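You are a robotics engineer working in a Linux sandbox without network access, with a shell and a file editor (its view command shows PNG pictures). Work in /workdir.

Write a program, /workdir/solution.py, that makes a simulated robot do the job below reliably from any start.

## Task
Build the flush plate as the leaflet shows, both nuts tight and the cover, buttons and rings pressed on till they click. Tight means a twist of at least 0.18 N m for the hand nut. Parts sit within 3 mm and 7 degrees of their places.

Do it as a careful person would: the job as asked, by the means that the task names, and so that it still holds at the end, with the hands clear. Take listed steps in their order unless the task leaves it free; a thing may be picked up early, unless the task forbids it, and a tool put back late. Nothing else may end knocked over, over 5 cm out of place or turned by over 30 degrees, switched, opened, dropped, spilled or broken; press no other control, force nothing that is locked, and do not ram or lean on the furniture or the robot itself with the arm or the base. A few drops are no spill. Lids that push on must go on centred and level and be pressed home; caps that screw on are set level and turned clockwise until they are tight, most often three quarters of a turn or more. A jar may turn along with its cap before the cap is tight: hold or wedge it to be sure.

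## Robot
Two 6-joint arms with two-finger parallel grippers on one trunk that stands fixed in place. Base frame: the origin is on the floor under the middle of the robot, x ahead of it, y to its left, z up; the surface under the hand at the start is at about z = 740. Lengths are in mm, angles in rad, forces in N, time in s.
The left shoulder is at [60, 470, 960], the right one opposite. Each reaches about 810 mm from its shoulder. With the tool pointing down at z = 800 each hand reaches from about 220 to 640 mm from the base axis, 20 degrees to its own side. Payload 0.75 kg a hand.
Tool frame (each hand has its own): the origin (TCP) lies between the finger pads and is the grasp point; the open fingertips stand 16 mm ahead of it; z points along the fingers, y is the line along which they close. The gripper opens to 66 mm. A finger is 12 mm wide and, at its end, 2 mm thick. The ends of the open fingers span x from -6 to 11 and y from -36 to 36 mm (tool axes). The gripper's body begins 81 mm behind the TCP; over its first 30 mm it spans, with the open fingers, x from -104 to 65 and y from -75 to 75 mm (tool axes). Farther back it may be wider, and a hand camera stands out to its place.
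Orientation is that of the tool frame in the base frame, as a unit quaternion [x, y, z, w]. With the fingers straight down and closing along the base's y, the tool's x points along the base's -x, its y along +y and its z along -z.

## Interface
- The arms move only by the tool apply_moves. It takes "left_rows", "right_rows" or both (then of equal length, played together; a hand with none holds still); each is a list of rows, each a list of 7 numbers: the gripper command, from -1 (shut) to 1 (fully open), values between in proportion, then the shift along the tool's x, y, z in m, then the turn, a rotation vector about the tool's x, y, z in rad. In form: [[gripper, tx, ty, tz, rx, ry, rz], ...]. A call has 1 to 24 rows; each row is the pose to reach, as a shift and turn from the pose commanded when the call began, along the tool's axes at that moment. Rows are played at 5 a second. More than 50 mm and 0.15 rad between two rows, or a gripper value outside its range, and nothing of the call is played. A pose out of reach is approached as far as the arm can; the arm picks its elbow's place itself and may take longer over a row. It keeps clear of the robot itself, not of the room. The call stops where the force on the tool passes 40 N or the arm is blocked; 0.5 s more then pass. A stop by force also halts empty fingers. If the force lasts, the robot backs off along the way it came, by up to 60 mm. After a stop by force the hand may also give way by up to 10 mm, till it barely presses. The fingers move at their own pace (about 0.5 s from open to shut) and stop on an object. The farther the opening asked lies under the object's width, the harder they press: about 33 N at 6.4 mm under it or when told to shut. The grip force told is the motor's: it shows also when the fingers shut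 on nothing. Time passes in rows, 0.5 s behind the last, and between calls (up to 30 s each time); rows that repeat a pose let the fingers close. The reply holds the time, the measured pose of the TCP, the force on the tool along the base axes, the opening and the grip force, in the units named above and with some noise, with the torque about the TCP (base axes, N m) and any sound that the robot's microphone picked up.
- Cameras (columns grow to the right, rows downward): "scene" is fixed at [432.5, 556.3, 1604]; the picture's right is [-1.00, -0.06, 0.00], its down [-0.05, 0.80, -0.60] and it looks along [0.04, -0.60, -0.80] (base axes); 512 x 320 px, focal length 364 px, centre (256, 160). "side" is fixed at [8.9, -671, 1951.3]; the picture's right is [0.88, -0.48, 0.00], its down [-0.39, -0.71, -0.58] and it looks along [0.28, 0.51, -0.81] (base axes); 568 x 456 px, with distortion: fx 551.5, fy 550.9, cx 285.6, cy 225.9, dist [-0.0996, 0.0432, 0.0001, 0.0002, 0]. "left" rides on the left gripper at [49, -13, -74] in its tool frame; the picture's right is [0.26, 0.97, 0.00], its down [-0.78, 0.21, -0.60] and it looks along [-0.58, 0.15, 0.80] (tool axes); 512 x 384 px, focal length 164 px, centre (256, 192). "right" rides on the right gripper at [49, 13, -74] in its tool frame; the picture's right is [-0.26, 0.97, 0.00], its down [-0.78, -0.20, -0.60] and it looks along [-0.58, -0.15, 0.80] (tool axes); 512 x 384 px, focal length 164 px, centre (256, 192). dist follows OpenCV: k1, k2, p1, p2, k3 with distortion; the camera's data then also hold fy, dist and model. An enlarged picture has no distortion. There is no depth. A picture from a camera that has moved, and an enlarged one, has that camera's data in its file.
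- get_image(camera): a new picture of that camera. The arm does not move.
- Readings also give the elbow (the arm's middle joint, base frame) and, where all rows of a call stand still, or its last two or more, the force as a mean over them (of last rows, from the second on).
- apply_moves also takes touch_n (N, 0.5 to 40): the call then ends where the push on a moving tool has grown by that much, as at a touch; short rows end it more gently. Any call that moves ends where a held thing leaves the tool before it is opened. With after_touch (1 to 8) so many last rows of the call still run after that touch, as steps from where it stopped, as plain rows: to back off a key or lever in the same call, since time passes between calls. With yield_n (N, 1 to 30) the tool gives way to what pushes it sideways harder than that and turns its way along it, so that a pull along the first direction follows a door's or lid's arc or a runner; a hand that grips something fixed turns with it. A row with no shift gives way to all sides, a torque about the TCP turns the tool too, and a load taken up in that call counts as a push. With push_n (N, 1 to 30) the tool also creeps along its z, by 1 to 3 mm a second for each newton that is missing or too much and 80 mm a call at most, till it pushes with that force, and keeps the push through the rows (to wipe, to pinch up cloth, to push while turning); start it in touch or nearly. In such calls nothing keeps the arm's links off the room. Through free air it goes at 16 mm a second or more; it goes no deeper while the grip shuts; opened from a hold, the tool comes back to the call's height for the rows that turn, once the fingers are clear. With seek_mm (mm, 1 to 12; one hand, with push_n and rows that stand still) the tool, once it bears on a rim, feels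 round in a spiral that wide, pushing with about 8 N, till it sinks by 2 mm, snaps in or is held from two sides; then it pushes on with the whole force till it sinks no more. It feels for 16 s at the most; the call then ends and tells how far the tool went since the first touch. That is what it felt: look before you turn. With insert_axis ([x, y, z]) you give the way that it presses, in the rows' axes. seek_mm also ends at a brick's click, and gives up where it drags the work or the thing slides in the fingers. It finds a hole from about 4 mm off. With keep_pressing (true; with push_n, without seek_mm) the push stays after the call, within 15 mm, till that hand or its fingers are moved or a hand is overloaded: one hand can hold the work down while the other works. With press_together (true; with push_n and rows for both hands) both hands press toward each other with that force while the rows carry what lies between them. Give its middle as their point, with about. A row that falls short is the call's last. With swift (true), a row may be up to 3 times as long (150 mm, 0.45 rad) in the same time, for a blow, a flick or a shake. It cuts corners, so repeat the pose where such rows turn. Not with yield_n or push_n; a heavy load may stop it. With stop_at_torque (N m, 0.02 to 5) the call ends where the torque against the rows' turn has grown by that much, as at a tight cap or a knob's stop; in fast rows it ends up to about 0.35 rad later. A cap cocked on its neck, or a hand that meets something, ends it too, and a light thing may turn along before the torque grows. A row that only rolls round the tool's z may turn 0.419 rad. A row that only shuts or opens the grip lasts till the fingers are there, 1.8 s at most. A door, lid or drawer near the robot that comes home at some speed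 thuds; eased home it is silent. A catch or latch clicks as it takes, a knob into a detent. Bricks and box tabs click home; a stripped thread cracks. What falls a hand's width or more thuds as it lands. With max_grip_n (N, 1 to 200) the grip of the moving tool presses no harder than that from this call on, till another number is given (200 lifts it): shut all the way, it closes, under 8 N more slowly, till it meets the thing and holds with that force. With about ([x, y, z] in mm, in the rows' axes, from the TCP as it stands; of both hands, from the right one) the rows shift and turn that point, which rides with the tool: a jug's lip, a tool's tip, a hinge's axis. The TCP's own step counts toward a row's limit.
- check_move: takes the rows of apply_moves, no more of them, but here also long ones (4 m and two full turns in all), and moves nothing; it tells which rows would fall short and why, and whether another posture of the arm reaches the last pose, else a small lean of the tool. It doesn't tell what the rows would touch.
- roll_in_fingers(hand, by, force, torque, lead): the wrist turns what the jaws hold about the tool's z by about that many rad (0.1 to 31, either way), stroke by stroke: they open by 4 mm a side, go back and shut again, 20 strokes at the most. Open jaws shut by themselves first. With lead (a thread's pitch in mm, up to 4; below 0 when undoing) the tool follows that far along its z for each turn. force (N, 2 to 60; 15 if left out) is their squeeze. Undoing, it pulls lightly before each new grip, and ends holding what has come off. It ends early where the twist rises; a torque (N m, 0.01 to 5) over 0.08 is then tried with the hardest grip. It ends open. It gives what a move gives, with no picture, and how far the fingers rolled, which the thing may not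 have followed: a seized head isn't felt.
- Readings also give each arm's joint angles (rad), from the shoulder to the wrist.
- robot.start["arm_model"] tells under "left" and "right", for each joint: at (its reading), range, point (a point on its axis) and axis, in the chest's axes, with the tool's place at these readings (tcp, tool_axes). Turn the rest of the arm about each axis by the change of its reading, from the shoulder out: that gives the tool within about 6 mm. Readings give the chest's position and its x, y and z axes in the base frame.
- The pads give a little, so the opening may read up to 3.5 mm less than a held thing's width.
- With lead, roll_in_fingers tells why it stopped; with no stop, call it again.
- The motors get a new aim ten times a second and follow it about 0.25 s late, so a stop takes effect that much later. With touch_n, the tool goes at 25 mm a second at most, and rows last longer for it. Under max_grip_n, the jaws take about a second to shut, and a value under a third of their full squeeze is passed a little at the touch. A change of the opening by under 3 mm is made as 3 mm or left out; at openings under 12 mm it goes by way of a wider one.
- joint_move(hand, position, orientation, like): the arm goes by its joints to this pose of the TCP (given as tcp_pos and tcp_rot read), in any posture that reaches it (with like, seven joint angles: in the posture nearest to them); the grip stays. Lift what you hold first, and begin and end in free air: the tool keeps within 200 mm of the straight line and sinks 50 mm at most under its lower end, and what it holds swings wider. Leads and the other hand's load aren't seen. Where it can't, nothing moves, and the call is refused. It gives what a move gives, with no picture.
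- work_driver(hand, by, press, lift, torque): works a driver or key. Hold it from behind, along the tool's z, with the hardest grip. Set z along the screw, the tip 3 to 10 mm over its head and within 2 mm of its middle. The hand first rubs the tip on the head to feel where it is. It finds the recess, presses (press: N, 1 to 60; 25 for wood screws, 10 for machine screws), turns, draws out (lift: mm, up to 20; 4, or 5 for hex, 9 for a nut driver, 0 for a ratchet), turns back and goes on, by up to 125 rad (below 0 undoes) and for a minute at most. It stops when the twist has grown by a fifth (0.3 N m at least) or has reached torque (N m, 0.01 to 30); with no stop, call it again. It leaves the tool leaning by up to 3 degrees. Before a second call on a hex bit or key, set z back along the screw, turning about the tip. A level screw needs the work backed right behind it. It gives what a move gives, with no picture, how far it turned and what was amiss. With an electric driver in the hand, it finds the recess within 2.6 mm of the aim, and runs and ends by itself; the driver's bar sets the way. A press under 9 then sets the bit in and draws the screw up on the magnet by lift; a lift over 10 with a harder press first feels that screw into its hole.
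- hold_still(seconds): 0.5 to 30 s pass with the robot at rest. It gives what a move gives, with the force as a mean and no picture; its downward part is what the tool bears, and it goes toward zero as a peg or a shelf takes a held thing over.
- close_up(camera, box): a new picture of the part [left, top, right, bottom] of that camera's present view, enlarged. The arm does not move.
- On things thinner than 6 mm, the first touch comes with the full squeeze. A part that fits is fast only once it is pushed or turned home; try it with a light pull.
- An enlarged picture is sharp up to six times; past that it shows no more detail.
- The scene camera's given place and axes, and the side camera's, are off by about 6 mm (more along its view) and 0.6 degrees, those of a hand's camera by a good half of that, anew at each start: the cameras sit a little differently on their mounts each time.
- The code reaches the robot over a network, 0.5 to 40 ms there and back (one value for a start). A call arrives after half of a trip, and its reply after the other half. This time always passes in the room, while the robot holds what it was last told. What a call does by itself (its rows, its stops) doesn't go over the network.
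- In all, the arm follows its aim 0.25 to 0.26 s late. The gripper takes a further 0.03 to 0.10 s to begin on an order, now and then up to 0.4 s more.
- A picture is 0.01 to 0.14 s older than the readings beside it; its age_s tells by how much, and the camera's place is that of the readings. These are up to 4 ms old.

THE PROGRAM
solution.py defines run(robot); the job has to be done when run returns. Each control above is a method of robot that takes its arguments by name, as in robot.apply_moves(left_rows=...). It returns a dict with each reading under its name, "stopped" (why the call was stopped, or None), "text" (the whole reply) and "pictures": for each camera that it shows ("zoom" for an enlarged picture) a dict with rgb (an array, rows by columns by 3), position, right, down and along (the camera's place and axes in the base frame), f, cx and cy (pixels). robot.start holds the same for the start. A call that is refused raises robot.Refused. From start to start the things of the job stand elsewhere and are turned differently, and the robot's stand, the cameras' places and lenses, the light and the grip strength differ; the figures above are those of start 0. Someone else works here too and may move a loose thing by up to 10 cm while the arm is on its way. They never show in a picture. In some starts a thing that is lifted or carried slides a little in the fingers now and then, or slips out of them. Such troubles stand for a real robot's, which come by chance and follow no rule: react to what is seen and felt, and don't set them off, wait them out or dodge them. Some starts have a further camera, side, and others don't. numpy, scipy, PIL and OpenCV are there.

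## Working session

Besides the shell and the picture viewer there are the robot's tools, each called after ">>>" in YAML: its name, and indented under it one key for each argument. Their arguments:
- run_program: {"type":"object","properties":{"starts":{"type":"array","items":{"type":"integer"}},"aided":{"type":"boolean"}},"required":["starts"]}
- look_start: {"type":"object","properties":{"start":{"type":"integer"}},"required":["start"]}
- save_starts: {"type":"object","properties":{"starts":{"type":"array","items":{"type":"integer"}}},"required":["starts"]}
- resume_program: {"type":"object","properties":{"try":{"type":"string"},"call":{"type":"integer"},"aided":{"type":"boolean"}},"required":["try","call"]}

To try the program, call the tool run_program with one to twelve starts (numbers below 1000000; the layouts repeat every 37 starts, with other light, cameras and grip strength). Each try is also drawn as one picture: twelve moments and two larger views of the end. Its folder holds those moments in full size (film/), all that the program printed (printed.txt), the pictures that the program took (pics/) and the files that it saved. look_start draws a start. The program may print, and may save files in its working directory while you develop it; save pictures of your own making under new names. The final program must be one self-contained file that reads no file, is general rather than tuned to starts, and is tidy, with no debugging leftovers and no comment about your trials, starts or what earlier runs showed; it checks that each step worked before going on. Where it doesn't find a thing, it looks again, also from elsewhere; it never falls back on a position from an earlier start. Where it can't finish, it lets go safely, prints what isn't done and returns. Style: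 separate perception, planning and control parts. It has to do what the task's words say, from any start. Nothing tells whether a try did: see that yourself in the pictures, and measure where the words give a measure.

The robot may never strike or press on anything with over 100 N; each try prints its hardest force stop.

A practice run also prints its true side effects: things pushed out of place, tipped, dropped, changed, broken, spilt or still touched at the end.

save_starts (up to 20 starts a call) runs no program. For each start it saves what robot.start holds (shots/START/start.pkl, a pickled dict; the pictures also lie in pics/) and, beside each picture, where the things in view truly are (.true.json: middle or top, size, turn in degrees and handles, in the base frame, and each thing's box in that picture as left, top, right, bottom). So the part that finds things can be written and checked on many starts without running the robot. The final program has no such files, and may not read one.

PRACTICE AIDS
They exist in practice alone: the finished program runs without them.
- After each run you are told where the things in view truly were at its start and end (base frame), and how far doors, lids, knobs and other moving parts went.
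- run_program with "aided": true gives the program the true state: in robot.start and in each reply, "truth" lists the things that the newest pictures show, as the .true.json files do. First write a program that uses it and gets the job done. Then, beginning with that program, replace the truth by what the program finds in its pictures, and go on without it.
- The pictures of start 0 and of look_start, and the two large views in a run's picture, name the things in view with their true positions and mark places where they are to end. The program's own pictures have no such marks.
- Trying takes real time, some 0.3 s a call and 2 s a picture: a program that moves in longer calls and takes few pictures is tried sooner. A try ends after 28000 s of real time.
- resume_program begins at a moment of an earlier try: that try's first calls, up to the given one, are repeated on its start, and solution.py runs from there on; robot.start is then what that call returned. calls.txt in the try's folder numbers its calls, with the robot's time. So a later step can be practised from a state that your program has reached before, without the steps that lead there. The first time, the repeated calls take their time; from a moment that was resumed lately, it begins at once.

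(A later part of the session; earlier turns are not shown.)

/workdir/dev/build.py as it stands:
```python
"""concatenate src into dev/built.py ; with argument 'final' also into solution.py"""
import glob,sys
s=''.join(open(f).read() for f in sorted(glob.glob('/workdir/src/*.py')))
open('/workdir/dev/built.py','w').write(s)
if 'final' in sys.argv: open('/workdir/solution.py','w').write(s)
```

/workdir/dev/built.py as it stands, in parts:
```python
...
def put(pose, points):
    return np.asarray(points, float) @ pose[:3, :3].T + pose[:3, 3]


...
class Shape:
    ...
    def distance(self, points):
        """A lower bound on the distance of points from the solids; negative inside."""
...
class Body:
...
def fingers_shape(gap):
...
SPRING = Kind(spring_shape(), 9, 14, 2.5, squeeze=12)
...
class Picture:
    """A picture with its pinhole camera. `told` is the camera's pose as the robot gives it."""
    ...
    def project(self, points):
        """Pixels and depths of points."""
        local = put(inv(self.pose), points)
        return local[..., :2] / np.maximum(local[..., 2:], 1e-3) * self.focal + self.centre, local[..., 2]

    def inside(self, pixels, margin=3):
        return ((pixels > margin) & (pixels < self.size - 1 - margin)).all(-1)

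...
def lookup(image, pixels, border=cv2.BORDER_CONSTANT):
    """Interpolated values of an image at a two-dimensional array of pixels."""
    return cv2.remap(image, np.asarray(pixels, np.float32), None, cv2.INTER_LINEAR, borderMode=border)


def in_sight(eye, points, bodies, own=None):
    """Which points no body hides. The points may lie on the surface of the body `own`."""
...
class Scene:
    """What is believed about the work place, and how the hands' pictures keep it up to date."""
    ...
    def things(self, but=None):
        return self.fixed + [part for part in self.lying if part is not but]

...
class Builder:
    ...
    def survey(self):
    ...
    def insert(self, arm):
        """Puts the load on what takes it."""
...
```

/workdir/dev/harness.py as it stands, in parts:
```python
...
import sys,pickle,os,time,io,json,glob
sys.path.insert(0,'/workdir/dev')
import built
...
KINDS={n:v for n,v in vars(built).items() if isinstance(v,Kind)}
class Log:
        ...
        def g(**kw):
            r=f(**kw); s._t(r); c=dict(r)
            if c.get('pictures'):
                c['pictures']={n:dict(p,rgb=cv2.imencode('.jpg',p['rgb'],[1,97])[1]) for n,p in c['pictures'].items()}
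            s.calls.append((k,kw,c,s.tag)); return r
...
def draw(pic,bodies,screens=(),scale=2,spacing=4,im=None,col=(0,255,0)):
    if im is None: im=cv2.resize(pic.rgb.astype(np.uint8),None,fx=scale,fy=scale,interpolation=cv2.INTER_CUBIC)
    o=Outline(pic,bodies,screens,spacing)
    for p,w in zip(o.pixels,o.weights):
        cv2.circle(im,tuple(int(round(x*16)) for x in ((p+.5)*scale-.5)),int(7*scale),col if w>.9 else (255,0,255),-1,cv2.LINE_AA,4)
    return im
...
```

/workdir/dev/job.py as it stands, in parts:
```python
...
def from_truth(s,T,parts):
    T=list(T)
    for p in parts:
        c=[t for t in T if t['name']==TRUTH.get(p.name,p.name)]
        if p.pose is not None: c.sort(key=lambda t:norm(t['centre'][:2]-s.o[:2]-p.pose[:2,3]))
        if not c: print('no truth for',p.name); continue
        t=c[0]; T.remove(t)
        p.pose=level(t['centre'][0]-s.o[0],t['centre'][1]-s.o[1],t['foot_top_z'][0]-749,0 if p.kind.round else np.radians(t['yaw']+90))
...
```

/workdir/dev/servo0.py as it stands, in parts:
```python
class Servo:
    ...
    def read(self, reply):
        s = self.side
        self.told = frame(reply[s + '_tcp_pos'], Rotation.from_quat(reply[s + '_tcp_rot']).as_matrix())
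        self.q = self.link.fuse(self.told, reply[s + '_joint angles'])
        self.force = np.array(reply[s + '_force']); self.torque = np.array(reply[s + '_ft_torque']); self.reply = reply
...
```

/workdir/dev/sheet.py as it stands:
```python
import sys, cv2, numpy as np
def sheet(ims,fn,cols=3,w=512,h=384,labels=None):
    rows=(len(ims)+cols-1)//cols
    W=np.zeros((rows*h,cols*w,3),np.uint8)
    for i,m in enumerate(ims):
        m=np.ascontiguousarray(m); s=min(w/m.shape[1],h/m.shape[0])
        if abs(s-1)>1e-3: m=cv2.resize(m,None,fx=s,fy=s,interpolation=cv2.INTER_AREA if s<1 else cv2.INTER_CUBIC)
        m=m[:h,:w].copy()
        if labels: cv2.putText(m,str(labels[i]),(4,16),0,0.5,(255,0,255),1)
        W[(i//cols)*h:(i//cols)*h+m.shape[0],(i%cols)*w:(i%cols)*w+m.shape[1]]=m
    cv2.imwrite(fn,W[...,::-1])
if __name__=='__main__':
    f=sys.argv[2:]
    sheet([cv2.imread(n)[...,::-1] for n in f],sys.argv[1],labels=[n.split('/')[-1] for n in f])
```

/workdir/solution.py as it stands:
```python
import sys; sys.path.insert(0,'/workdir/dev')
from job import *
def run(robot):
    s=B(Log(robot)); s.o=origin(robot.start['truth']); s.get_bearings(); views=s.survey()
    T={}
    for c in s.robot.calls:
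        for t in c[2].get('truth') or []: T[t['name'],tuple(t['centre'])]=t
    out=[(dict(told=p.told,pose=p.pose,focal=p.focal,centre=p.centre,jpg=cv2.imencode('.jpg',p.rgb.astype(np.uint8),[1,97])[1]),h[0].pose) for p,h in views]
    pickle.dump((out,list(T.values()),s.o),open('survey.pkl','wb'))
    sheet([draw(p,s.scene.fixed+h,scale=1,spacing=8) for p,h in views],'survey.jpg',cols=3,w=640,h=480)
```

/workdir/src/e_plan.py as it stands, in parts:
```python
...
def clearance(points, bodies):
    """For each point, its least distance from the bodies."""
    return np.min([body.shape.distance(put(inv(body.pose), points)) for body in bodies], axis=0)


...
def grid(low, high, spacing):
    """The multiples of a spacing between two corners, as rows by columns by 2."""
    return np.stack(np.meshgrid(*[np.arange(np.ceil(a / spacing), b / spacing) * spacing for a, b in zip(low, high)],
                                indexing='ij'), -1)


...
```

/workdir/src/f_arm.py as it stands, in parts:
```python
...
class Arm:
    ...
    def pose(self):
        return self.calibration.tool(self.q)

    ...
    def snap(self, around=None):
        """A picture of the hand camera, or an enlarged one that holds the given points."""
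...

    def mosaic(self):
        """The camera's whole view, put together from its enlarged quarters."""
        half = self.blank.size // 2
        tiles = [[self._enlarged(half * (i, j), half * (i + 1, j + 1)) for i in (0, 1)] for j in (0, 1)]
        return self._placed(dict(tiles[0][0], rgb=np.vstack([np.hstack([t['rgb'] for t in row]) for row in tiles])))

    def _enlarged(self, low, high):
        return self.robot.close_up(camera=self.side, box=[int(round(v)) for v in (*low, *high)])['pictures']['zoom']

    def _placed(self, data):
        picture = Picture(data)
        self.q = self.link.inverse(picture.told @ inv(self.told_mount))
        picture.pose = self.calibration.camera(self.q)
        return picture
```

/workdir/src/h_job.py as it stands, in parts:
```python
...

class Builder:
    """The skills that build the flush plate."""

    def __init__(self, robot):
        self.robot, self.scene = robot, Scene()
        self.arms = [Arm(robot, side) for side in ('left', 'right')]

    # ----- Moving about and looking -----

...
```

>>> run_program:
  starts: [8,20]
  aided: true

```text
start 8: the program ran to its end; ended at 40 s after 44 calls; force stops 0; side effects: none; picture: runs/033_start8/film.png
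truly, at the start (base frame, mm): cross brace middle [557.0, 355.0, 764.0], turned -90.0 degrees; red push rod middle [491.0, 230.0, 766.0], turned 32.0 degrees; return spring middle [330.0, 312.0, 756.0], turned -109.0 degrees; blue push rod middle [482.0, 392.0, 766.0], turned 169.0 degrees; return spring middle [287.0, 249.0, 756.0], turned -124.0 degrees; hand nut middle [317.0, 134.0, 757.0], turned -17.0 degrees; large flush button middle [308.0, 2.0, 761.0], turned -78.0 degrees; hand nut middle [275.0, 443.0, 752.0], turned 137.0 degrees; small flush button middle [291.0, -120.0, 761.0], turned -126.0 degrees; cover plate middle [446.0, -119.0, 767.0], turned -90.0 degrees; large trim ring middle [452.0, 324.0, 754.0], turned 155.0 degrees; small trim ring middle [302.0, -206.0, 754.0], turned -142.0 degrees; back plate middle [422.0, 115.0, 769.0], turned -90.0 degrees; flush plate board middle [452.0, 105.0, 749.0], turned -90.0 degrees; flush plate leaflet middle [584.0, 45.0, 897.0], turned -90.0 degrees; guest soap middle [335.0, -280.0, 751.0], turned -90.0 degrees
truly, at the end (base frame, mm): cross brace middle [557.0, 355.0, 764.0], turned -90.0 degrees; red push rod middle [491.0, 230.0, 766.0], turned 32.0 degrees; return spring middle [330.0, 312.0, 756.0], turned -109.0 degrees; blue push rod middle [482.0, 392.0, 766.0], turned 169.0 degrees; return spring middle [287.0, 249.0, 756.0], turned -124.0 degrees; hand nut middle [317.0, 134.0, 757.0], turned -17.0 degrees; large flush button middle [308.0, 2.0, 761.0], turned -78.0 degrees; hand nut middle [275.0, 443.0, 752.0], turned 137.0 degrees; small flush button middle [291.0, -120.0, 761.0], turned -126.0 degrees; cover plate middle [446.0, -119.0, 767.0], turned -90.0 degrees; large trim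 ring middle [452.0, 324.0, 754.0], turned 155.0 degrees; small trim ring middle [302.0, -206.0, 754.0], turned -142.0 degrees; back plate middle [422.0, 115.0, 769.0], turned -90.0 degrees; flush plate board middle [452.0, 105.0, 749.0], turned -90.0 degrees; flush plate leaflet middle [584.0, 45.0, 897.0], turned -90.0 degrees; guest soap middle [335.0, -280.0, 751.0], turned -90.0 degrees
truly, parts that move: green guest tray left front ear turns from 90 (shut) to 0 (open) degrees: -0 at the start, -0 to -0 on the way, -0 at the end; green guest tray left inner wall turns from 90 (shut) to 0 (open) degrees: -0 at the start, -0 to -0 on the way, -0 at the end
      locate left [ 17.17   6.92  -2.7   23.07  -8.02 -15.02] share 0.68 n 558
      locate right [ 16.15   9.71  -1.85  -8.49 -44.81   5.56] share 0.66 n 352
      locate left [ 3.75  0.35 -1.13  8.66  5.97 -0.79] share 0.69 n 746
      locate left [ 4.1   2.58  0.9  -7.72  0.77 -0.6 ] share 0.77 n 614

start 20: the program ran to its end; ended at 40 s after 44 calls; force stops 0; side effects: none; picture: runs/033_start20/film.png
truly, at the start (base frame, mm): cross brace middle [657.0, 155.0, 764.0], turned -90.0 degrees; red push rod middle [377.0, 34.0, 766.0], turned -62.0 degrees; return spring middle [533.0, 159.0, 756.0], turned 134.0 degrees; blue push rod middle [389.0, -4.0, 766.0], turned -26.0 degrees; return spring middle [512.0, 114.0, 756.0], turned 40.0 degrees; hand nut middle [375.0, -105.0, 757.0], turned -156.0 degrees; large flush button middle [373.0, -196.0, 761.0], turned 152.0 degrees; hand nut middle [486.0, 166.0, 757.0], turned -2.0 degrees; small flush button middle [371.0, -483.0, 752.0], turned -80.0 degrees; cover plate middle [546.0, -319.0, 767.0], turned -90.0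 degrees; large trim ring middle [567.0, 80.0, 754.0], turned -90.0 degrees; small trim ring middle [383.0, -368.0, 754.0], turned 13.0 degrees; back plate middle [522.0, -85.0, 769.0], turned -90.0 degrees; guest soap middle [435.0, -480.0, 751.0], turned -90.0 degrees; flush plate leaflet middle [683.0, -155.0, 897.0], turned -90.0 degrees; flush plate board middle [552.0, -95.0, 749.0], turned -90.0 degrees
truly, at the end (base frame, mm): cross brace middle [657.0, 155.0, 764.0], turned -90.0 degrees; red push rod middle [377.0, 34.0, 766.0], turned -62.0 degrees; return spring middle [533.0, 159.0, 756.0], turned 134.0 degrees; blue push rod middle [389.0, -4.0, 766.0], turned -26.0 degrees; return spring middle [512.0, 114.0, 756.0], turned 40.0 degrees; hand nut middle [375.0, -105.0, 757.0], turned -156.0 degrees; large flush button middle [373.0, -196.0, 761.0], turned 152.0 degrees; hand nut middle [486.0, 166.0, 757.0], turned -2.0 degrees; small flush button middle [371.0, -483.0, 752.0], turned -80.0 degrees; cover plate middle [546.0, -319.0, 767.0], turned -90.0 degrees; large trim ring middle [567.0, 80.0, 754.0], turned -90.0 degrees; small trim ring middle [383.0, -368.0, 754.0], turned 13.0 degrees; back plate middle [522.0, -85.0, 769.0], turned -90.0 degrees; flush plate board middle [552.0, -95.0, 749.0], turned -90.0 degrees; flush plate leaflet middle [683.0, -155.0, 897.0], turned -90.0 degrees; guest soap middle [435.0, -480.0, 751.0], turned -90.0 degrees
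truly, parts that move: green guest tray left front ear turns from 90 (shut) to 0 (open) degrees: -0 at the start, -0 to -0 on the way, -0 at the end; green guest tray left inner wall turns from 90 (shut) to 0 (open) degrees: -0 at the start, -0 to -0 on the way, -0 at the end
      locate left [-6.54  1.45  0.84  0.94 -6.89  2.35] share 0.53 n 258
      locate right [ -6.45  14.83  -1.64 -13.76 -28.08 -28.65] share 0.57 n 293
      locate left [ 11.33   3.52  -2.69  -6.72 -21.49  -7.39] share 0.55 n 761
      locate left [  0.14   1.47  -3.21  -2.32   6.33 -14.81] share 0.63 n 387
      locate left [ -5.85   2.48  -3.72  20.11  37.24 -11.18] share 0.61 n 854
      locate left [ 0.4   5.04  1.   32.79  4.22 10.91] share 0.56 n 835
      locate right [10.01 -1.71 -1.89 10.3  -2.61 -3.94] share 0.66 n 869
      locate right [12.71 -1.1  -1.1  20.33 -4.87  9.61] share 0.74 n 745
      locate right [-6.72 -2.75 -0.42 -8.35 34.97  9.53] share 0.65 n 880
```

View /workdir/runs/033_start8/survey.jpg

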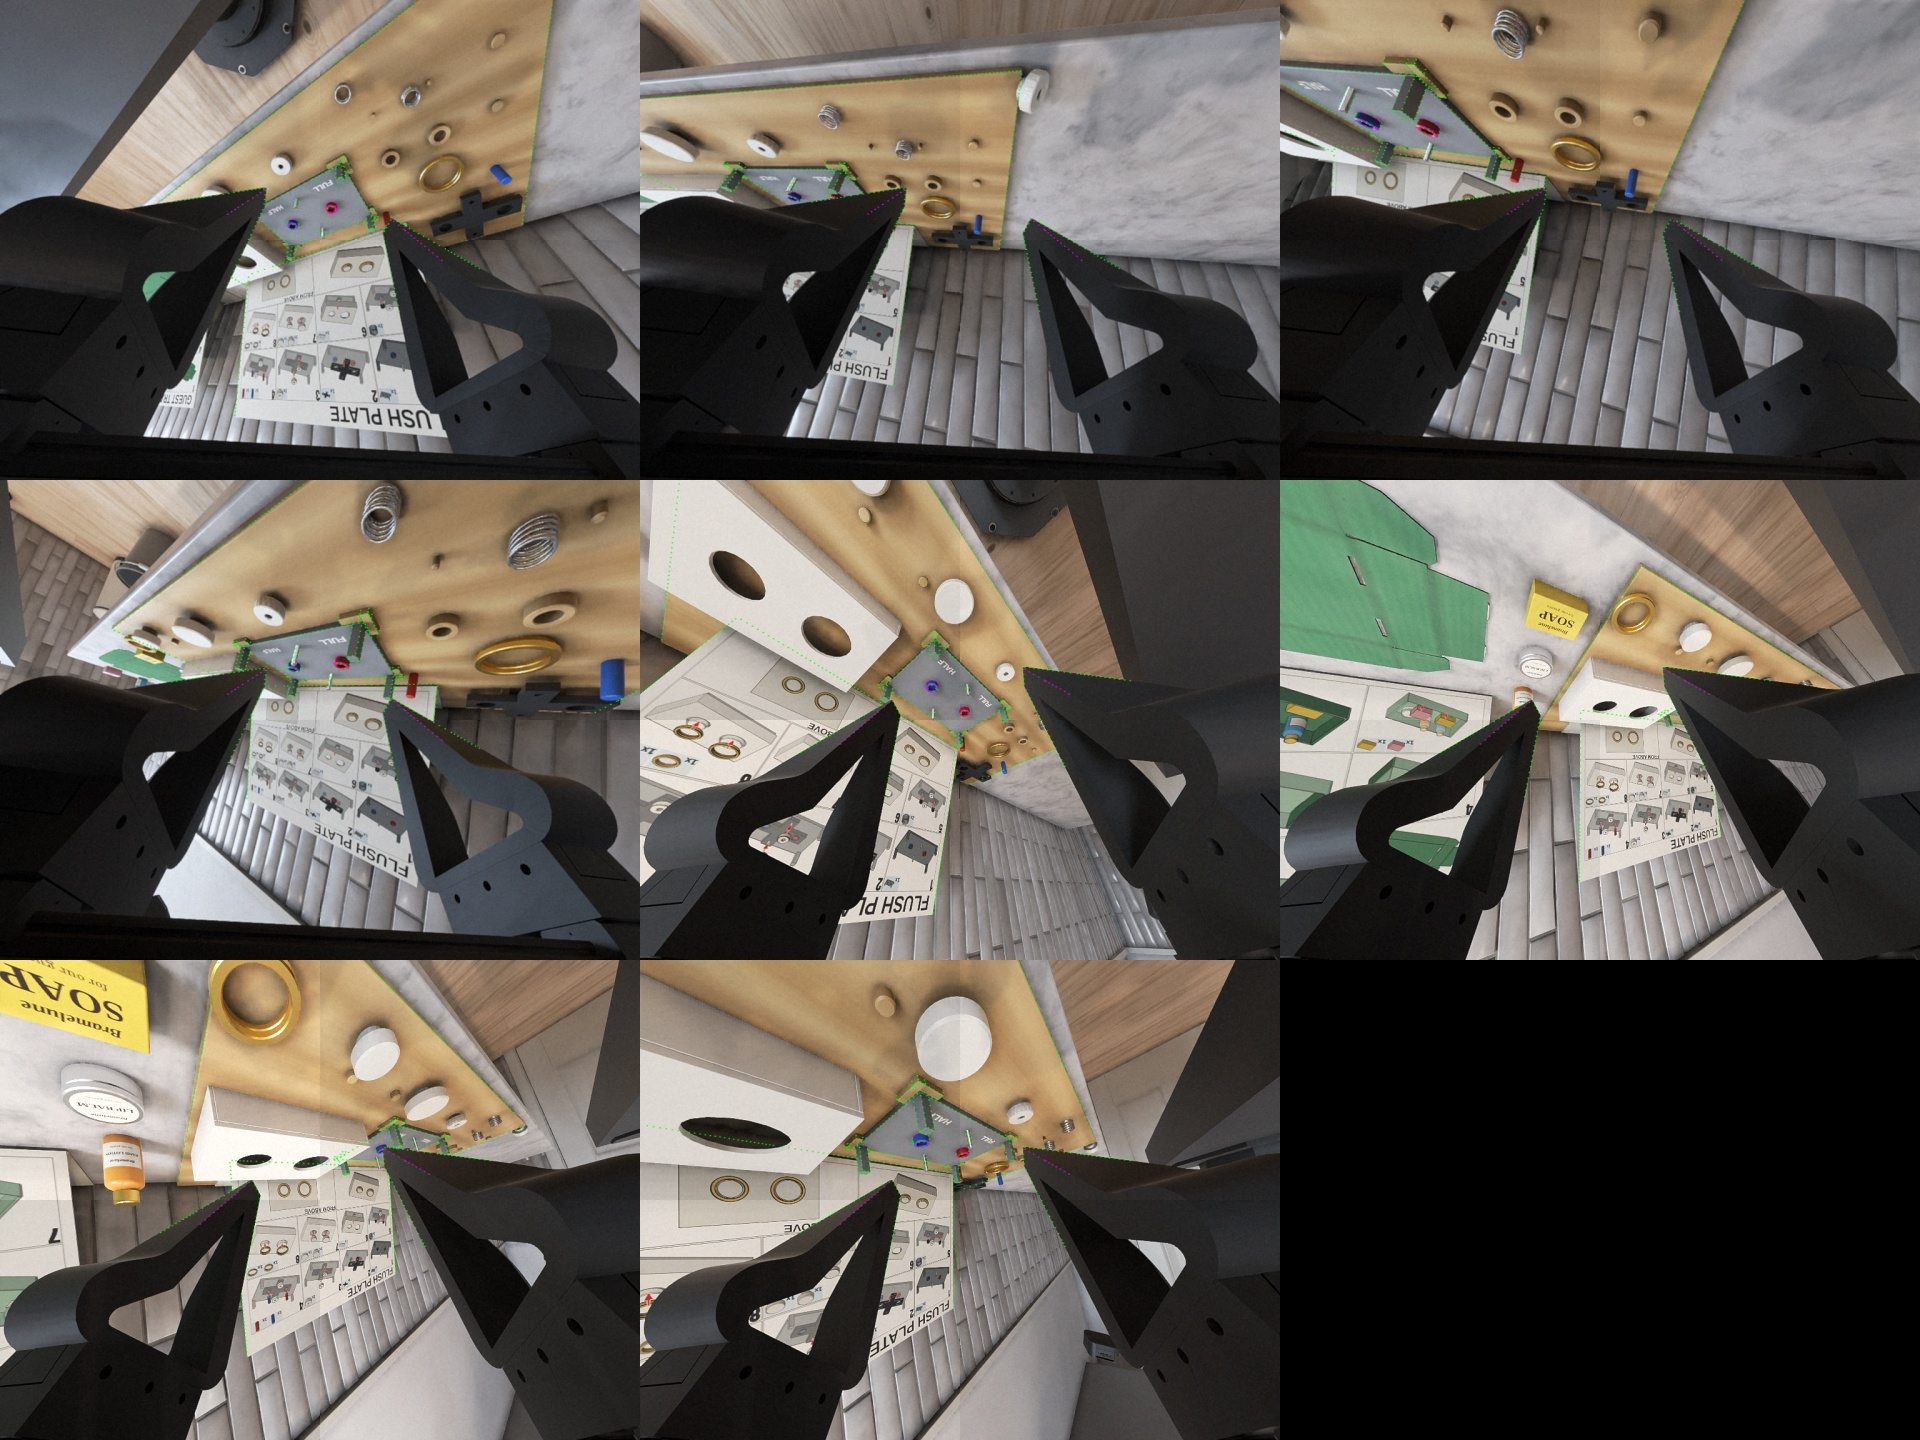

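```bash
cd /workdir && python - <<'E'
p='src/f_arm.py'; s=open(p).read()
a=s.index('    def mosaic'); b=s.index('    def _enlarged')
s=s[:a]+'''    def mosaic(self):
        """The camera's whole view, put together from its enlarged quarters at one exposure."""
        whole, half = self.snap().rgb, self.blank.size // 2
        tiles = {(i, j): self._enlarged(half * (i, j), half * (i + 1, j + 1)) for i in (0, 1) for j in (0, 1)}
        for (i, j), tile in tiles.items():
            quarter = whole[j * half[1]:(j + 1) * half[1], i * half[0]:(i + 1) * half[0]]
            tiles[i, j] = dict(tile, rgb=tile['rgb'] * (quarter.mean((0, 1)) / tile['rgb'].mean((0, 1))))
        return self._placed(dict(tiles[0, 0], rgb=np.vstack([np.hstack([tiles[i, j]['rgb'] for i in (0, 1)])
                                                             for j in (0, 1)])))

'''+s[b:]
open(p,'w').write(s)
p='src/h_job.py'; s=open(p).read()
a=s.index('VIEWS ='); b=s.index('class Builder')
s=s[:a]+'''VIEWS = ([(-100, 70, 300, 0.0), (-100, 260, 270, 0.0), (20, 220, 250, 0.25), (-60, 20, 230, 0.3)],
         [(-100, -70, 300, 0.0), (-100, -340, 270, 0.0), (-20, -220, 250, 0.25), (-60, -20, 230, 0.3)])


'''+s[b:]
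open(p,'w').write(s)
E
python dev/build.py; sed -i 's/p.rgb.astype(np.uint8)/p.rgb.clip(0,255).astype(np.uint8)/' solution.py; sed -i 's/pic.rgb.astype(np.uint8)/pic.rgb.clip(0,255).astype(np.uint8)/' dev/harness.py
sed -i 's/s.get_bearings(); views=s.survey()/sys.stdout=open("o.txt","w"); s.get_bearings(); views=s.survey()/' solution.py
```

```text
(no output)
```

>>> run_program:
  starts: [5,7,8,16,19,20]
  aided: true

```text
start 5: the program ran to its end; ended at 27 s after 49 calls; force stops 0; side effects: none; picture: runs/034_start5/film.png
truly, at the start (base frame, mm): cross brace middle [607.0, 305.0, 764.0], turned -90.0 degrees; red push rod middle [387.0, 266.0, 766.0], turned 129.0 degrees; return spring middle [479.0, 349.0, 756.0], turned -148.0 degrees; blue push rod middle [319.0, 224.0, 766.0], turned 79.0 degrees; return spring middle [370.0, 152.0, 756.0], turned 63.0 degrees; hand nut middle [357.0, 105.0, 757.0], turned -11.0 degrees; large flush button middle [331.0, -25.0, 761.0], turned 92.0 degrees; hand nut middle [483.0, 295.0, 757.0], turned -178.0 degrees; small flush button middle [327.0, -318.0, 752.0], turned -68.0 degrees; cover plate middle [496.0, -169.0, 767.0], turned -90.0 degrees; large trim ring middle [343.0, 372.0, 754.0], turned -59.0 degrees; small trim ring middle [326.0, -217.0, 754.0], turned -103.0 degrees; flush plate leaflet middle [634.0, -5.0, 897.0], turned -90.0 degrees; back plate middle [472.0, 65.0, 769.0], turned -90.0 degrees; guest soap middle [385.0, -330.0, 751.0], turned -90.0 degrees; flush plate board middle [502.0, 55.0, 749.0], turned -90.0 degrees
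truly, at the end (base frame, mm): cross brace middle [607.0, 305.0, 764.0], turned -90.0 degrees; red push rod middle [387.0, 266.0, 766.0], turned 129.0 degrees; return spring middle [479.0, 349.0, 756.0], turned -148.0 degrees; blue push rod middle [319.0, 224.0, 766.0], turned 79.0 degrees; return spring middle [370.0, 152.0, 756.0], turned 63.0 degrees; hand nut middle [357.0, 105.0, 757.0], turned -11.0 degrees; large flush button middle [331.0, -25.0, 761.0], turned 92.0 degrees; hand nut middle [483.0, 295.0, 757.0], turned -178.0 degrees; cover plate middle [496.0, -169.0, 767.0], turned -90.0 degrees; large trim ring middle [343.0, 372.0, 754.0], turned -59.0 degrees; small trim ring middle [326.0, -217.0, 754.0], turned -103.0 degrees; back plate middle [472.0, 65.0, 769.0], turned -90.0 degrees; flush plate board middle [502.0, 55.0, 749.0], turned -90.0 degrees; flush plate leaflet middle [634.0, -5.0, 897.0], turned -90.0 degrees; guest soap middle [385.0, -330.0, 751.0], turned -90.0 degrees; lip balm tin middle [468.0, -330.0, 750.0], turned -90.0 degrees
truly, parts that move: green guest tray left inner wall turns from 90 (shut) to 0 (open) degrees: -0 at the start, -0 to -0 on the way, -0 at the end; green guest tray left back ear turns from 90 (shut) to 0 (open) degrees: 0 at the start, 0 to 0 on the way, 0 at the end

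start 7: the program ran to its end; ended at 28 s after 50 calls; force stops 0; side effects: none; picture: runs/034_start7/film.png
truly, at the start (base frame, mm): cross brace middle [707.0, 205.0, 764.0], turned -90.0 degrees; red push rod middle [431.0, 13.0, 766.0], turned 33.0 degrees; return spring middle [481.0, 182.0, 756.0], turned 104.0 degrees; blue push rod middle [463.0, 278.0, 766.0], turned -68.0 degrees; return spring middle [422.0, 195.0, 756.0], turned -107.0 degrees; hand nut middle [430.0, 133.0, 757.0], turned 51.0 degrees; large flush button middle [454.0, -138.0, 761.0], turned 3.0 degrees; hand nut middle [624.0, 257.0, 757.0], turned 177.0 degrees; small flush button middle [472.0, -258.0, 761.0], turned -90.0 degrees; cover plate middle [596.0, -269.0, 767.0], turned -90.0 degrees; large trim ring middle [617.0, 130.0, 754.0], turned -90.0 degrees; small trim ring middle [472.0, -331.0, 754.0], turned -90.0 degrees; back plate middle [572.0, -35.0, 769.0], turned -90.0 degrees; flush plate board middle [602.0, -45.0, 749.0], turned -90.0 degrees
truly, at the end (base frame, mm): cross brace middle [707.0, 205.0, 764.0], turned -90.0 degrees; red push rod middle [431.0, 13.0, 766.0], turned 33.0 degrees; return spring middle [481.0, 182.0, 756.0], turned 104.0 degrees; blue push rod middle [463.0, 278.0, 766.0], turned -68.0 degrees; return spring middle [422.0, 195.0, 756.0], turned -107.0 degrees; hand nut middle [430.0, 133.0, 757.0], turned 51.0 degrees; large flush button middle [454.0, -138.0, 761.0], turned 3.0 degrees; hand nut middle [624.0, 257.0, 757.0], turned 177.0 degrees; cover plate middle [596.0, -269.0, 767.0], turned -90.0 degrees; large trim ring middle [617.0, 130.0, 754.0], turned -90.0 degrees; small trim ring middle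 [472.0, -331.0, 754.0], turned -90.0 degrees; back plate middle [572.0, -35.0, 769.0], turned -90.0 degrees; flush plate board middle [602.0, -45.0, 749.0], turned -90.0 degrees; flush plate leaflet middle [734.0, -105.0, 897.0], turned -90.0 degrees; guest soap middle [485.0, -430.0, 751.0], turned -90.0 degrees; lip balm tin middle [568.0, -430.0, 750.0], turned -90.0 degrees
truly, parts that move: green guest tray left inner wall turns from 90 (shut) to 0 (open) degrees: -0 at the start, -0 to -0 on the way, -0 at the end

start 8: the program ran to its end; ended at 27 s after 49 calls; force stops 0; side effects: none; picture: runs/034_start8/film.png
truly, at the start (base frame, mm): cross brace middle [557.0, 355.0, 764.0], turned -90.0 degrees; red push rod middle [491.0, 230.0, 766.0], turned 32.0 degrees; return spring middle [330.0, 312.0, 756.0], turned -109.0 degrees; blue push rod middle [482.0, 392.0, 766.0], turned 169.0 degrees; return spring middle [287.0, 249.0, 756.0], turned -124.0 degrees; hand nut middle [317.0, 134.0, 757.0], turned -17.0 degrees; large flush button middle [308.0, 2.0, 761.0], turned -78.0 degrees; hand nut middle [275.0, 443.0, 752.0], turned 137.0 degrees; small flush button middle [291.0, -120.0, 761.0], turned -126.0 degrees; cover plate middle [446.0, -119.0, 767.0], turned -90.0 degrees; large trim ring middle [452.0, 324.0, 754.0], turned 155.0 degrees; small trim ring middle [302.0, -206.0, 754.0], turned -142.0 degrees; back plate middle [422.0, 115.0, 769.0], turned -90.0 degrees; flush plate board middle [452.0, 105.0, 749.0], turned -90.0 degrees; flush plate leaflet middle [584.0, 45.0, 897.0], turned -90.0 degrees; guest soap middle [335.0, -280.0, 751.0], turned -90.0 degrees
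truly, at the end (base frame, mm): cross brace middle [557.0, 355.0, 764.0], turned -90.0 degrees; red push rod middle [491.0, 230.0, 766.0], turned 32.0 degrees; return spring middle [330.0, 312.0, 756.0], turned -109.0 degrees; blue push rod middle [482.0, 392.0, 766.0], turned 169.0 degrees; return spring middle [287.0, 249.0, 756.0], turned -124.0 degrees; hand nut middle [317.0, 134.0, 757.0], turned -17.0 degrees; large flush button middle [308.0, 2.0, 761.0], turned -78.0 degrees; hand nut middle [275.0, 443.0, 752.0], turned 137.0 degrees; small flush button middle [291.0, -120.0, 761.0], turned -126.0 degrees; cover plate middle [446.0, -119.0, 767.0], turned -90.0 degrees; large trim ring middle [452.0, 324.0, 754.0], turned 155.0 degrees; small trim ring middle [302.0, -206.0, 754.0], turned -142.0 degrees; back plate middle [422.0, 115.0, 769.0], turned -90.0 degrees; flush plate board middle [452.0, 105.0, 749.0], turned -90.0 degrees; flush plate leaflet middle [584.0, 45.0, 897.0], turned -90.0 degrees; guest soap middle [335.0, -280.0, 751.0], turned -90.0 degrees
truly, parts that move: green guest tray left inner wall turns from 90 (shut) to 0 (open) degrees: -0 at the start, -0 to -0 on the way, -0 at the end; green guest tray left wall top turns from 90 (shut) to 0 (open) degrees: -0 at the start, -0 to -0 on the way, -0 at the end

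start 16: the program ran to its end; ended at 28 s after 50 calls; force stops 0; side effects: none; picture: runs/034_start16/film.png
truly, at the start (base frame, mm): cross brace middle [657.0, 155.0, 764.0], turned -90.0 degrees; red push rod middle [552.0, 177.0, 766.0], turned -176.0 degrees; return spring middle [376.0, 216.0, 756.0], turned 54.0 degrees; blue push rod middle [567.0, 143.0, 766.0], turned 104.0 degrees; return spring middle [401.0, 116.0, 756.0], turned -156.0 degrees; hand nut middle [501.0, 225.0, 757.0], turned 36.0 degrees; large flush button middle [387.0, -187.0, 761.0], turned -120.0 degrees; hand nut middle [406.0, -96.0, 757.0], turned -102.0 degrees; small flush button middle [372.0, -317.0, 761.0], turned 39.0 degrees; cover plate middle [546.0, -319.0, 767.0], turned -90.0 degrees; large trim ring middle [501.0, 133.0, 754.0], turned -6.0 degrees; small trim ring middle [427.0, -405.0, 754.0], turned 46.0 degrees; back plate middle [522.0, -85.0, 769.0], turned -90.0 degrees; flush plate board middle [552.0, -95.0, 749.0], turned -90.0 degrees; flush plate leaflet middle [683.0, -155.0, 897.0], turned -90.0 degrees
truly, at the end (base frame, mm): cross brace middle [657.0, 155.0, 764.0], turned -90.0 degrees; red push rod middle [552.0, 177.0, 766.0], turned -176.0 degrees; return spring middle [376.0, 216.0, 756.0], turned 54.0 degrees; blue push rod middle [567.0, 143.0, 766.0], turned 104.0 degrees; return spring middle [401.0, 116.0, 756.0], turned -156.0 degrees; hand nut middle [501.0, 225.0, 757.0], turned 36.0 degrees; large flush button middle [387.0, -187.0, 761.0], turned -120.0 degrees; hand nut middle [406.0, -96.0, 757.0], turned -102.0 degrees; small flush button middle [372.0, -317.0, 761.0], turned 39.0 degrees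; cover plate middle [546.0, -319.0, 767.0], turned -90.0 degrees; large trim ring middle [501.0, 133.0, 754.0], turned -6.0 degrees; small trim ring middle [427.0, -405.0, 754.0], turned 46.0 degrees; back plate middle [522.0, -85.0, 769.0], turned -90.0 degrees; flush plate board middle [552.0, -95.0, 749.0], turned -90.0 degrees; flush plate leaflet middle [683.0, -155.0, 897.0], turned -90.0 degrees; guest soap middle [435.0, -480.0, 751.0], turned -90.0 degrees
truly, parts that move: green guest tray left inner wall turns from 90 (shut) to 0 (open) degrees: -0 at the start, -0 to -0 on the way, -0 at the end

start 19: the program ran to its end; ended at 26 s after 49 calls; force stops 0; side effects: none; picture: runs/034_start19/film.png
truly, at the start (base frame, mm): cross brace middle [557.0, 305.0, 764.0], turned -90.0 degrees; red push rod middle [269.0, 204.0, 766.0], turned -86.0 degrees; return spring middle [280.0, 356.0, 756.0], turned 51.0 degrees; blue push rod middle [365.0, 380.0, 766.0], turned -176.0 degrees; return spring middle [315.0, 204.0, 756.0], turned -29.0 degrees; hand nut middle [288.0, 124.0, 757.0], turned 151.0 degrees; large flush button middle [285.0, -83.0, 761.0], turned 7.0 degrees; hand nut middle [269.0, 250.0, 757.0], turned -46.0 degrees; small flush button middle [322.0, -158.0, 761.0], turned -90.0 degrees; cover plate middle [427.0, -174.0, 767.0], turned 88.0 degrees; large trim ring middle [445.0, 263.0, 754.0], turned -132.0 degrees; small trim ring middle [287.0, -233.0, 754.0], turned 129.0 degrees; flush plate leaflet middle [584.0, -5.0, 897.0], turned -90.0 degrees; back plate middle [422.0, 65.0, 769.0], turned -90.0 degrees; flush plate board middle [452.0, 55.0, 749.0], turned -90.0 degrees; guest soap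 middle [335.0, -330.0, 751.0], turned -90.0 degrees
truly, at the end (base frame, mm): cross brace middle [557.0, 305.0, 764.0], turned -90.0 degrees; red push rod middle [269.0, 204.0, 766.0], turned -86.0 degrees; return spring middle [280.0, 356.0, 756.0], turned 51.0 degrees; blue push rod middle [365.0, 380.0, 766.0], turned -176.0 degrees; hand nut middle [288.0, 124.0, 757.0], turned 151.0 degrees; large flush button middle [285.0, -83.0, 761.0], turned 7.0 degrees; hand nut middle [269.0, 250.0, 757.0], turned -46.0 degrees; small flush button middle [322.0, -158.0, 761.0], turned -90.0 degrees; cover plate middle [427.0, -174.0, 767.0], turned 88.0 degrees; large trim ring middle [445.0, 263.0, 754.0], turned -132.0 degrees; small trim ring middle [287.0, -233.0, 754.0], turned 129.0 degrees; back plate middle [422.0, 65.0, 769.0], turned -90.0 degrees; flush plate board middle [452.0, 55.0, 749.0], turned -90.0 degrees; flush plate leaflet middle [584.0, -5.0, 897.0], turned -90.0 degrees; guest soap middle [335.0, -330.0, 751.0], turned -90.0 degrees; lip balm tin middle [418.0, -330.0, 750.0], turned -90.0 degrees
truly, parts that move: green guest tray left inner wall turns from 90 (shut) to 0 (open) degrees: -0 at the start, -0 to -0 on the way, -0 at the end

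start 20: the program ran to its end; ended at 29 s after 50 calls; force stops 0; side effects: none; picture: runs/034_start20/film.png
truly, at the start (base frame, mm): cross brace middle [657.0, 155.0, 764.0], turned -90.0 degrees; red push rod middle [377.0, 34.0, 766.0], turned -62.0 degrees; return spring middle [533.0, 159.0, 756.0], turned 134.0 degrees; blue push rod middle [389.0, -4.0, 766.0], turned -26.0 degrees; return spring middle [512.0, 114.0, 756.0], turned 40.0 degrees; hand nut middle [375.0, -105.0, 757.0], turned -156.0 degrees; large flush button middle [373.0, -196.0, 761.0], turned 152.0 degrees; hand nut middle [486.0, 166.0, 757.0], turned -2.0 degrees; small flush button middle [371.0, -483.0, 752.0], turned -80.0 degrees; cover plate middle [546.0, -319.0, 767.0], turned -90.0 degrees; large trim ring middle [567.0, 80.0, 754.0], turned -90.0 degrees; small trim ring middle [383.0, -368.0, 754.0], turned 13.0 degrees; back plate middle [522.0, -85.0, 769.0], turned -90.0 degrees; guest soap middle [435.0, -480.0, 751.0], turned -90.0 degrees; flush plate leaflet middle [683.0, -155.0, 897.0], turned -90.0 degrees; flush plate board middle [552.0, -95.0, 749.0], turned -90.0 degrees
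truly, at the end (base frame, mm): cross brace middle [657.0, 155.0, 764.0], turned -90.0 degrees; red push rod middle [377.0, 34.0, 766.0], turned -62.0 degrees; return spring middle [533.0, 159.0, 756.0], turned 134.0 degrees; blue push rod middle [389.0, -4.0, 766.0], turned -26.0 degrees; return spring middle [512.0, 114.0, 756.0], turned 40.0 degrees; hand nut middle [375.0, -105.0, 757.0], turned -156.0 degrees; large flush button middle [373.0, -196.0, 761.0], turned 152.0 degrees; hand nut middle [486.0, 166.0, 757.0], turned -2.0 degrees; small flush button middle [371.0, -483.0, 752.0], turned -80.0 degrees; cover plate middle [546.0, -319.0, 767.0], turned -90.0 degrees; large trim ring middle [567.0, 80.0, 754.0], turned -90.0 degrees; small trim ring middle [383.0, -368.0, 754.0], turned 13.0 degrees; back plate middle [522.0, -85.0, 769.0], turned -90.0 degrees; flush plate board middle [552.0, -95.0, 749.0], turned -90.0 degrees; flush plate leaflet middle [683.0, -155.0, 897.0], turned -90.0 degrees; guest soap middle [435.0, -480.0, 751.0], turned -90.0 degrees
truly, parts that move: green guest tray left inner wall turns from 90 (shut) to 0 (open) degrees: -0 at the start, -0 to -0 on the way, -0 at the end
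```

View /workdir/runs/034_start20/survey.jpg

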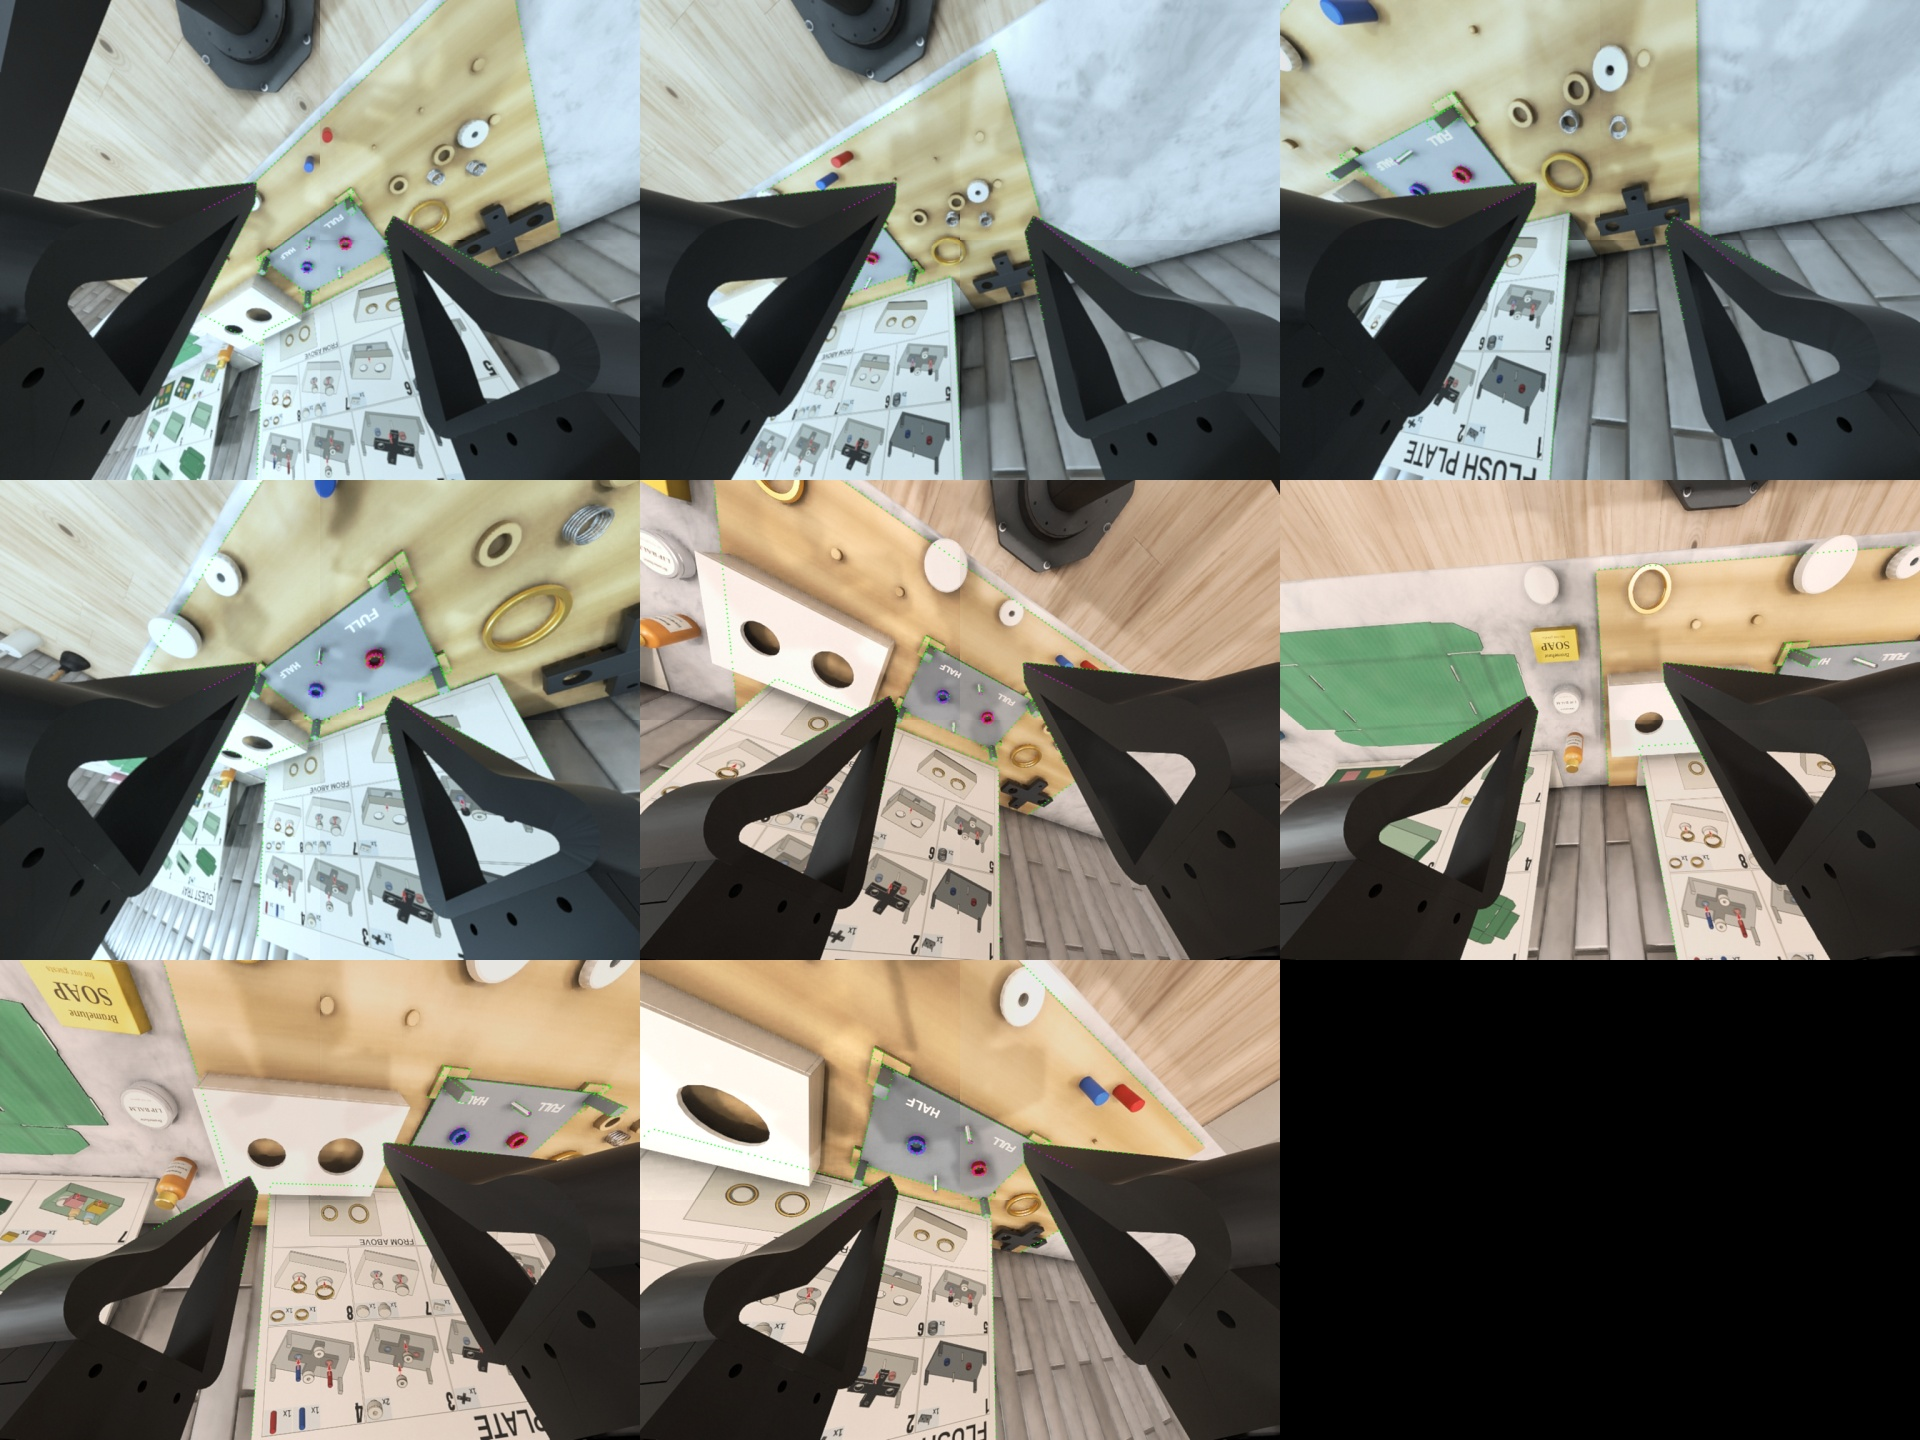

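```bash
cd /workdir && cat > dev/surv.py <<'E'
from harness import *
import job
def load(path):
    out,T,o=pickle.load(open(path,'rb')); views=[]
    for d,hand in out:
        p=Picture.__new__(Picture); p.told,p.pose,p.focal,p.centre=d['told'],d['pose'],d['focal'],d['centre']; p.rgb=cv2.imdecode(d['jpg'],1).astype(np.float32); p.size=np.array(p.rgb.shape[1::-1]); p._edge_maps={}
        views.append((p,[Body(fingers_shape(66),hand)]))
    return views,T,o
def true_scene(T,o):
    s=type('S',(),{})(); s.o=o; sc=Scene(); job.from_truth(s,T,sc.parts); return sc
E
cat > /tmp/c.py <<'E'
import sys; sys.path.insert(0,'/workdir/dev')
from surv import *
rng=np.random.default_rng(0); st={}
for f in sorted(glob.glob('/workdir/runs/034*/survey.pkl')):
    views,T,o=load(f); sc=true_scene(T,o)
    for p,h in views:
        eye=p.pose[:3,3]; g=np.c_[grid((-155,-335),(95,315),8).reshape(-1,2)]; g=np.c_[g,np.zeros(len(g))]
        px,d=p.project(g); ok=p.inside(px)&(d>20)&in_sight(eye,g,h+[sc.plate])
        c=np.log(lookup(p.rgb,px[ok][None])[0]+8); warm=c[:,0]-c[:,2]; wood=np.median(c[warm>=np.median(warm)],0)
        def add(name,P,scr):
            px,d=p.project(P); ok=p.inside(px)&(d>20)&(d<400)&in_sight(eye,P,scr)
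            if ok.mean()>.9:
                c=np.log(lookup(p.rgb,px[ok][None])[0]+8)-wood
                st.setdefault(name,[]).append(np.c_[c.mean(1),c[:,0]-c[:,1],c[:,2]-c[:,1]])
        for q in sc.parts:
            k=q.kind; P=rng.uniform((-k.radius,-k.radius,0),(k.radius,k.radius,k.height),(3000,3)); P=P[k.shape.distance(P)<-(.3 if k is SPRING else 1)][:60]
            add([n for n,v in KINDS.items() if v is k][0],put(q.pose,P),h+[b for b in sc.things(q) if b is not sc.board])
        for i in range(20):
            P=g[rng.integers(len(g))]+rng.uniform(-8,8,(30,3))*(1,1,0)
            if clearance(P+Z,[b for b in sc.things() if b is not sc.board]).min()>3: add('wood',P,h+sc.things())
            P=np.array([rng.uniform(-160,0),rng.choice([-355,345]),-9])+rng.uniform(-8,8,(30,3))*(1,1,0); add('counter',P,h+sc.things())
        add('plate',rng.uniform((-30,-80,8),(30,-60,8),(30,3)),h)
    print(f[-22:],wood)
for n,v in st.items():
    a=np.vstack(v); m=np.array([np.median(x,0) for x in v]); print('%-13s %3d'%(n,len(v)),' '.join(str(np.percentile(a[:,i],[5,50,95])) for i in range(3)),' | medians',' '.join(str(np.percentile(m[:,i],[0,100])) for i in range(3)))
E
python /tmp/c.py
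```

```text
034_start16/survey.pkl [5.32 5.14 4.85]
034_start19/survey.pkl [5.16 4.99 4.65]
034_start20/survey.pkl [5.38 5.18 4.82]
/034_start5/survey.pkl [5.08 4.84 4.51]
/034_start7/survey.pkl [5.12 4.94 4.59]
/034_start8/survey.pkl [5.08 4.83 4.47]
BRACE          17 [-1.43 -0.96 -0.83] [-0.25 -0.21 -0.09] [0.21 0.33 0.37]  | medians [-1.01 -0.88] [-0.23 -0.17] [0.31 0.34]
NUT            45 [-0.14  0.4   0.59] [-0.22 -0.18 -0.08] [0.16 0.31 0.34]  | medians [0.03 0.59] [-0.23 -0.01] [0.05 0.34]
RED_ROD        20 [-1.08 -0.63  0.03] [0.38 0.83 1.03] [-0.05  0.12  0.31]  | medians [-1.02  0.2 ] [-0.1  1. ] [-0.   0.3]
BLUE_ROD       18 [-0.89 -0.46 -0.04] [-0.7  -0.45 -0.18] [0.56 0.79 0.96]  | medians [-0.89 -0.05] [-0.68 -0.29] [0.67 0.99]
SPRING         33 [-0.61 -0.08  0.41] [-0.2  -0.12 -0.03] [0.1  0.26 0.32]  | medians [-0.35  0.31] [-0.17 -0.04] [0.08 0.29]
LARGE_RING     22 [-0.55 -0.19  0.27] [-0.1   0.02  0.15] [-0.55 -0.29  0.01]  | medians [-0.39  0.2 ] [-0.1   0.08] [-0.36 -0.01]
counter       176 [-0.21  0.18  0.4 ] [-0.2  -0.15 -0.1 ] [0.26 0.31 0.35]  | medians [-0.33  0.47] [-0.22 -0.09] [0.25 0.36]
wood          206 [-0.57  0.09  0.3 ] [-0.1  -0.03  0.03] [-0.04  0.03  0.15]  | medians [-1.62  0.59] [-0.17  0.05] [-0.05  0.27]
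plate          27 [-0.15  0.02  0.2 ] [-0.27 -0.24 -0.18] [0.33 0.36 0.41]  | medians [-0.14  0.29] [-0.26 -0.16] [0.32 0.41]
LARGE_BUTTON   21 [0.01 0.39 0.58] [-0.21 -0.16 -0.09] [0.19 0.3  0.34]  | medians [0.24 0.64] [-0.21 -0.12] [0.25 0.34]
COVER          14 [0.03 0.39 0.61] [-0.21 -0.16 -0.07] [0.2  0.3  0.34]  | medians [0.28 0.62] [-0.22 -0.14] [0.28 0.34]
SMALL_BUTTON   10 [0.17 0.39 0.49] [-0.2  -0.15 -0.1 ] [0.24 0.29 0.35]  | medians [0.26 0.48] [-0.2  -0.11] [0.28 0.35]
SMALL_RING      7 [-0.44  0.17  0.4 ] [-0.14 -0.07  0.08] [-0.34 -0.05  0.25]  | medians [-0.2   0.37] [-0.12  0.03] [-0.25  0.19]
```

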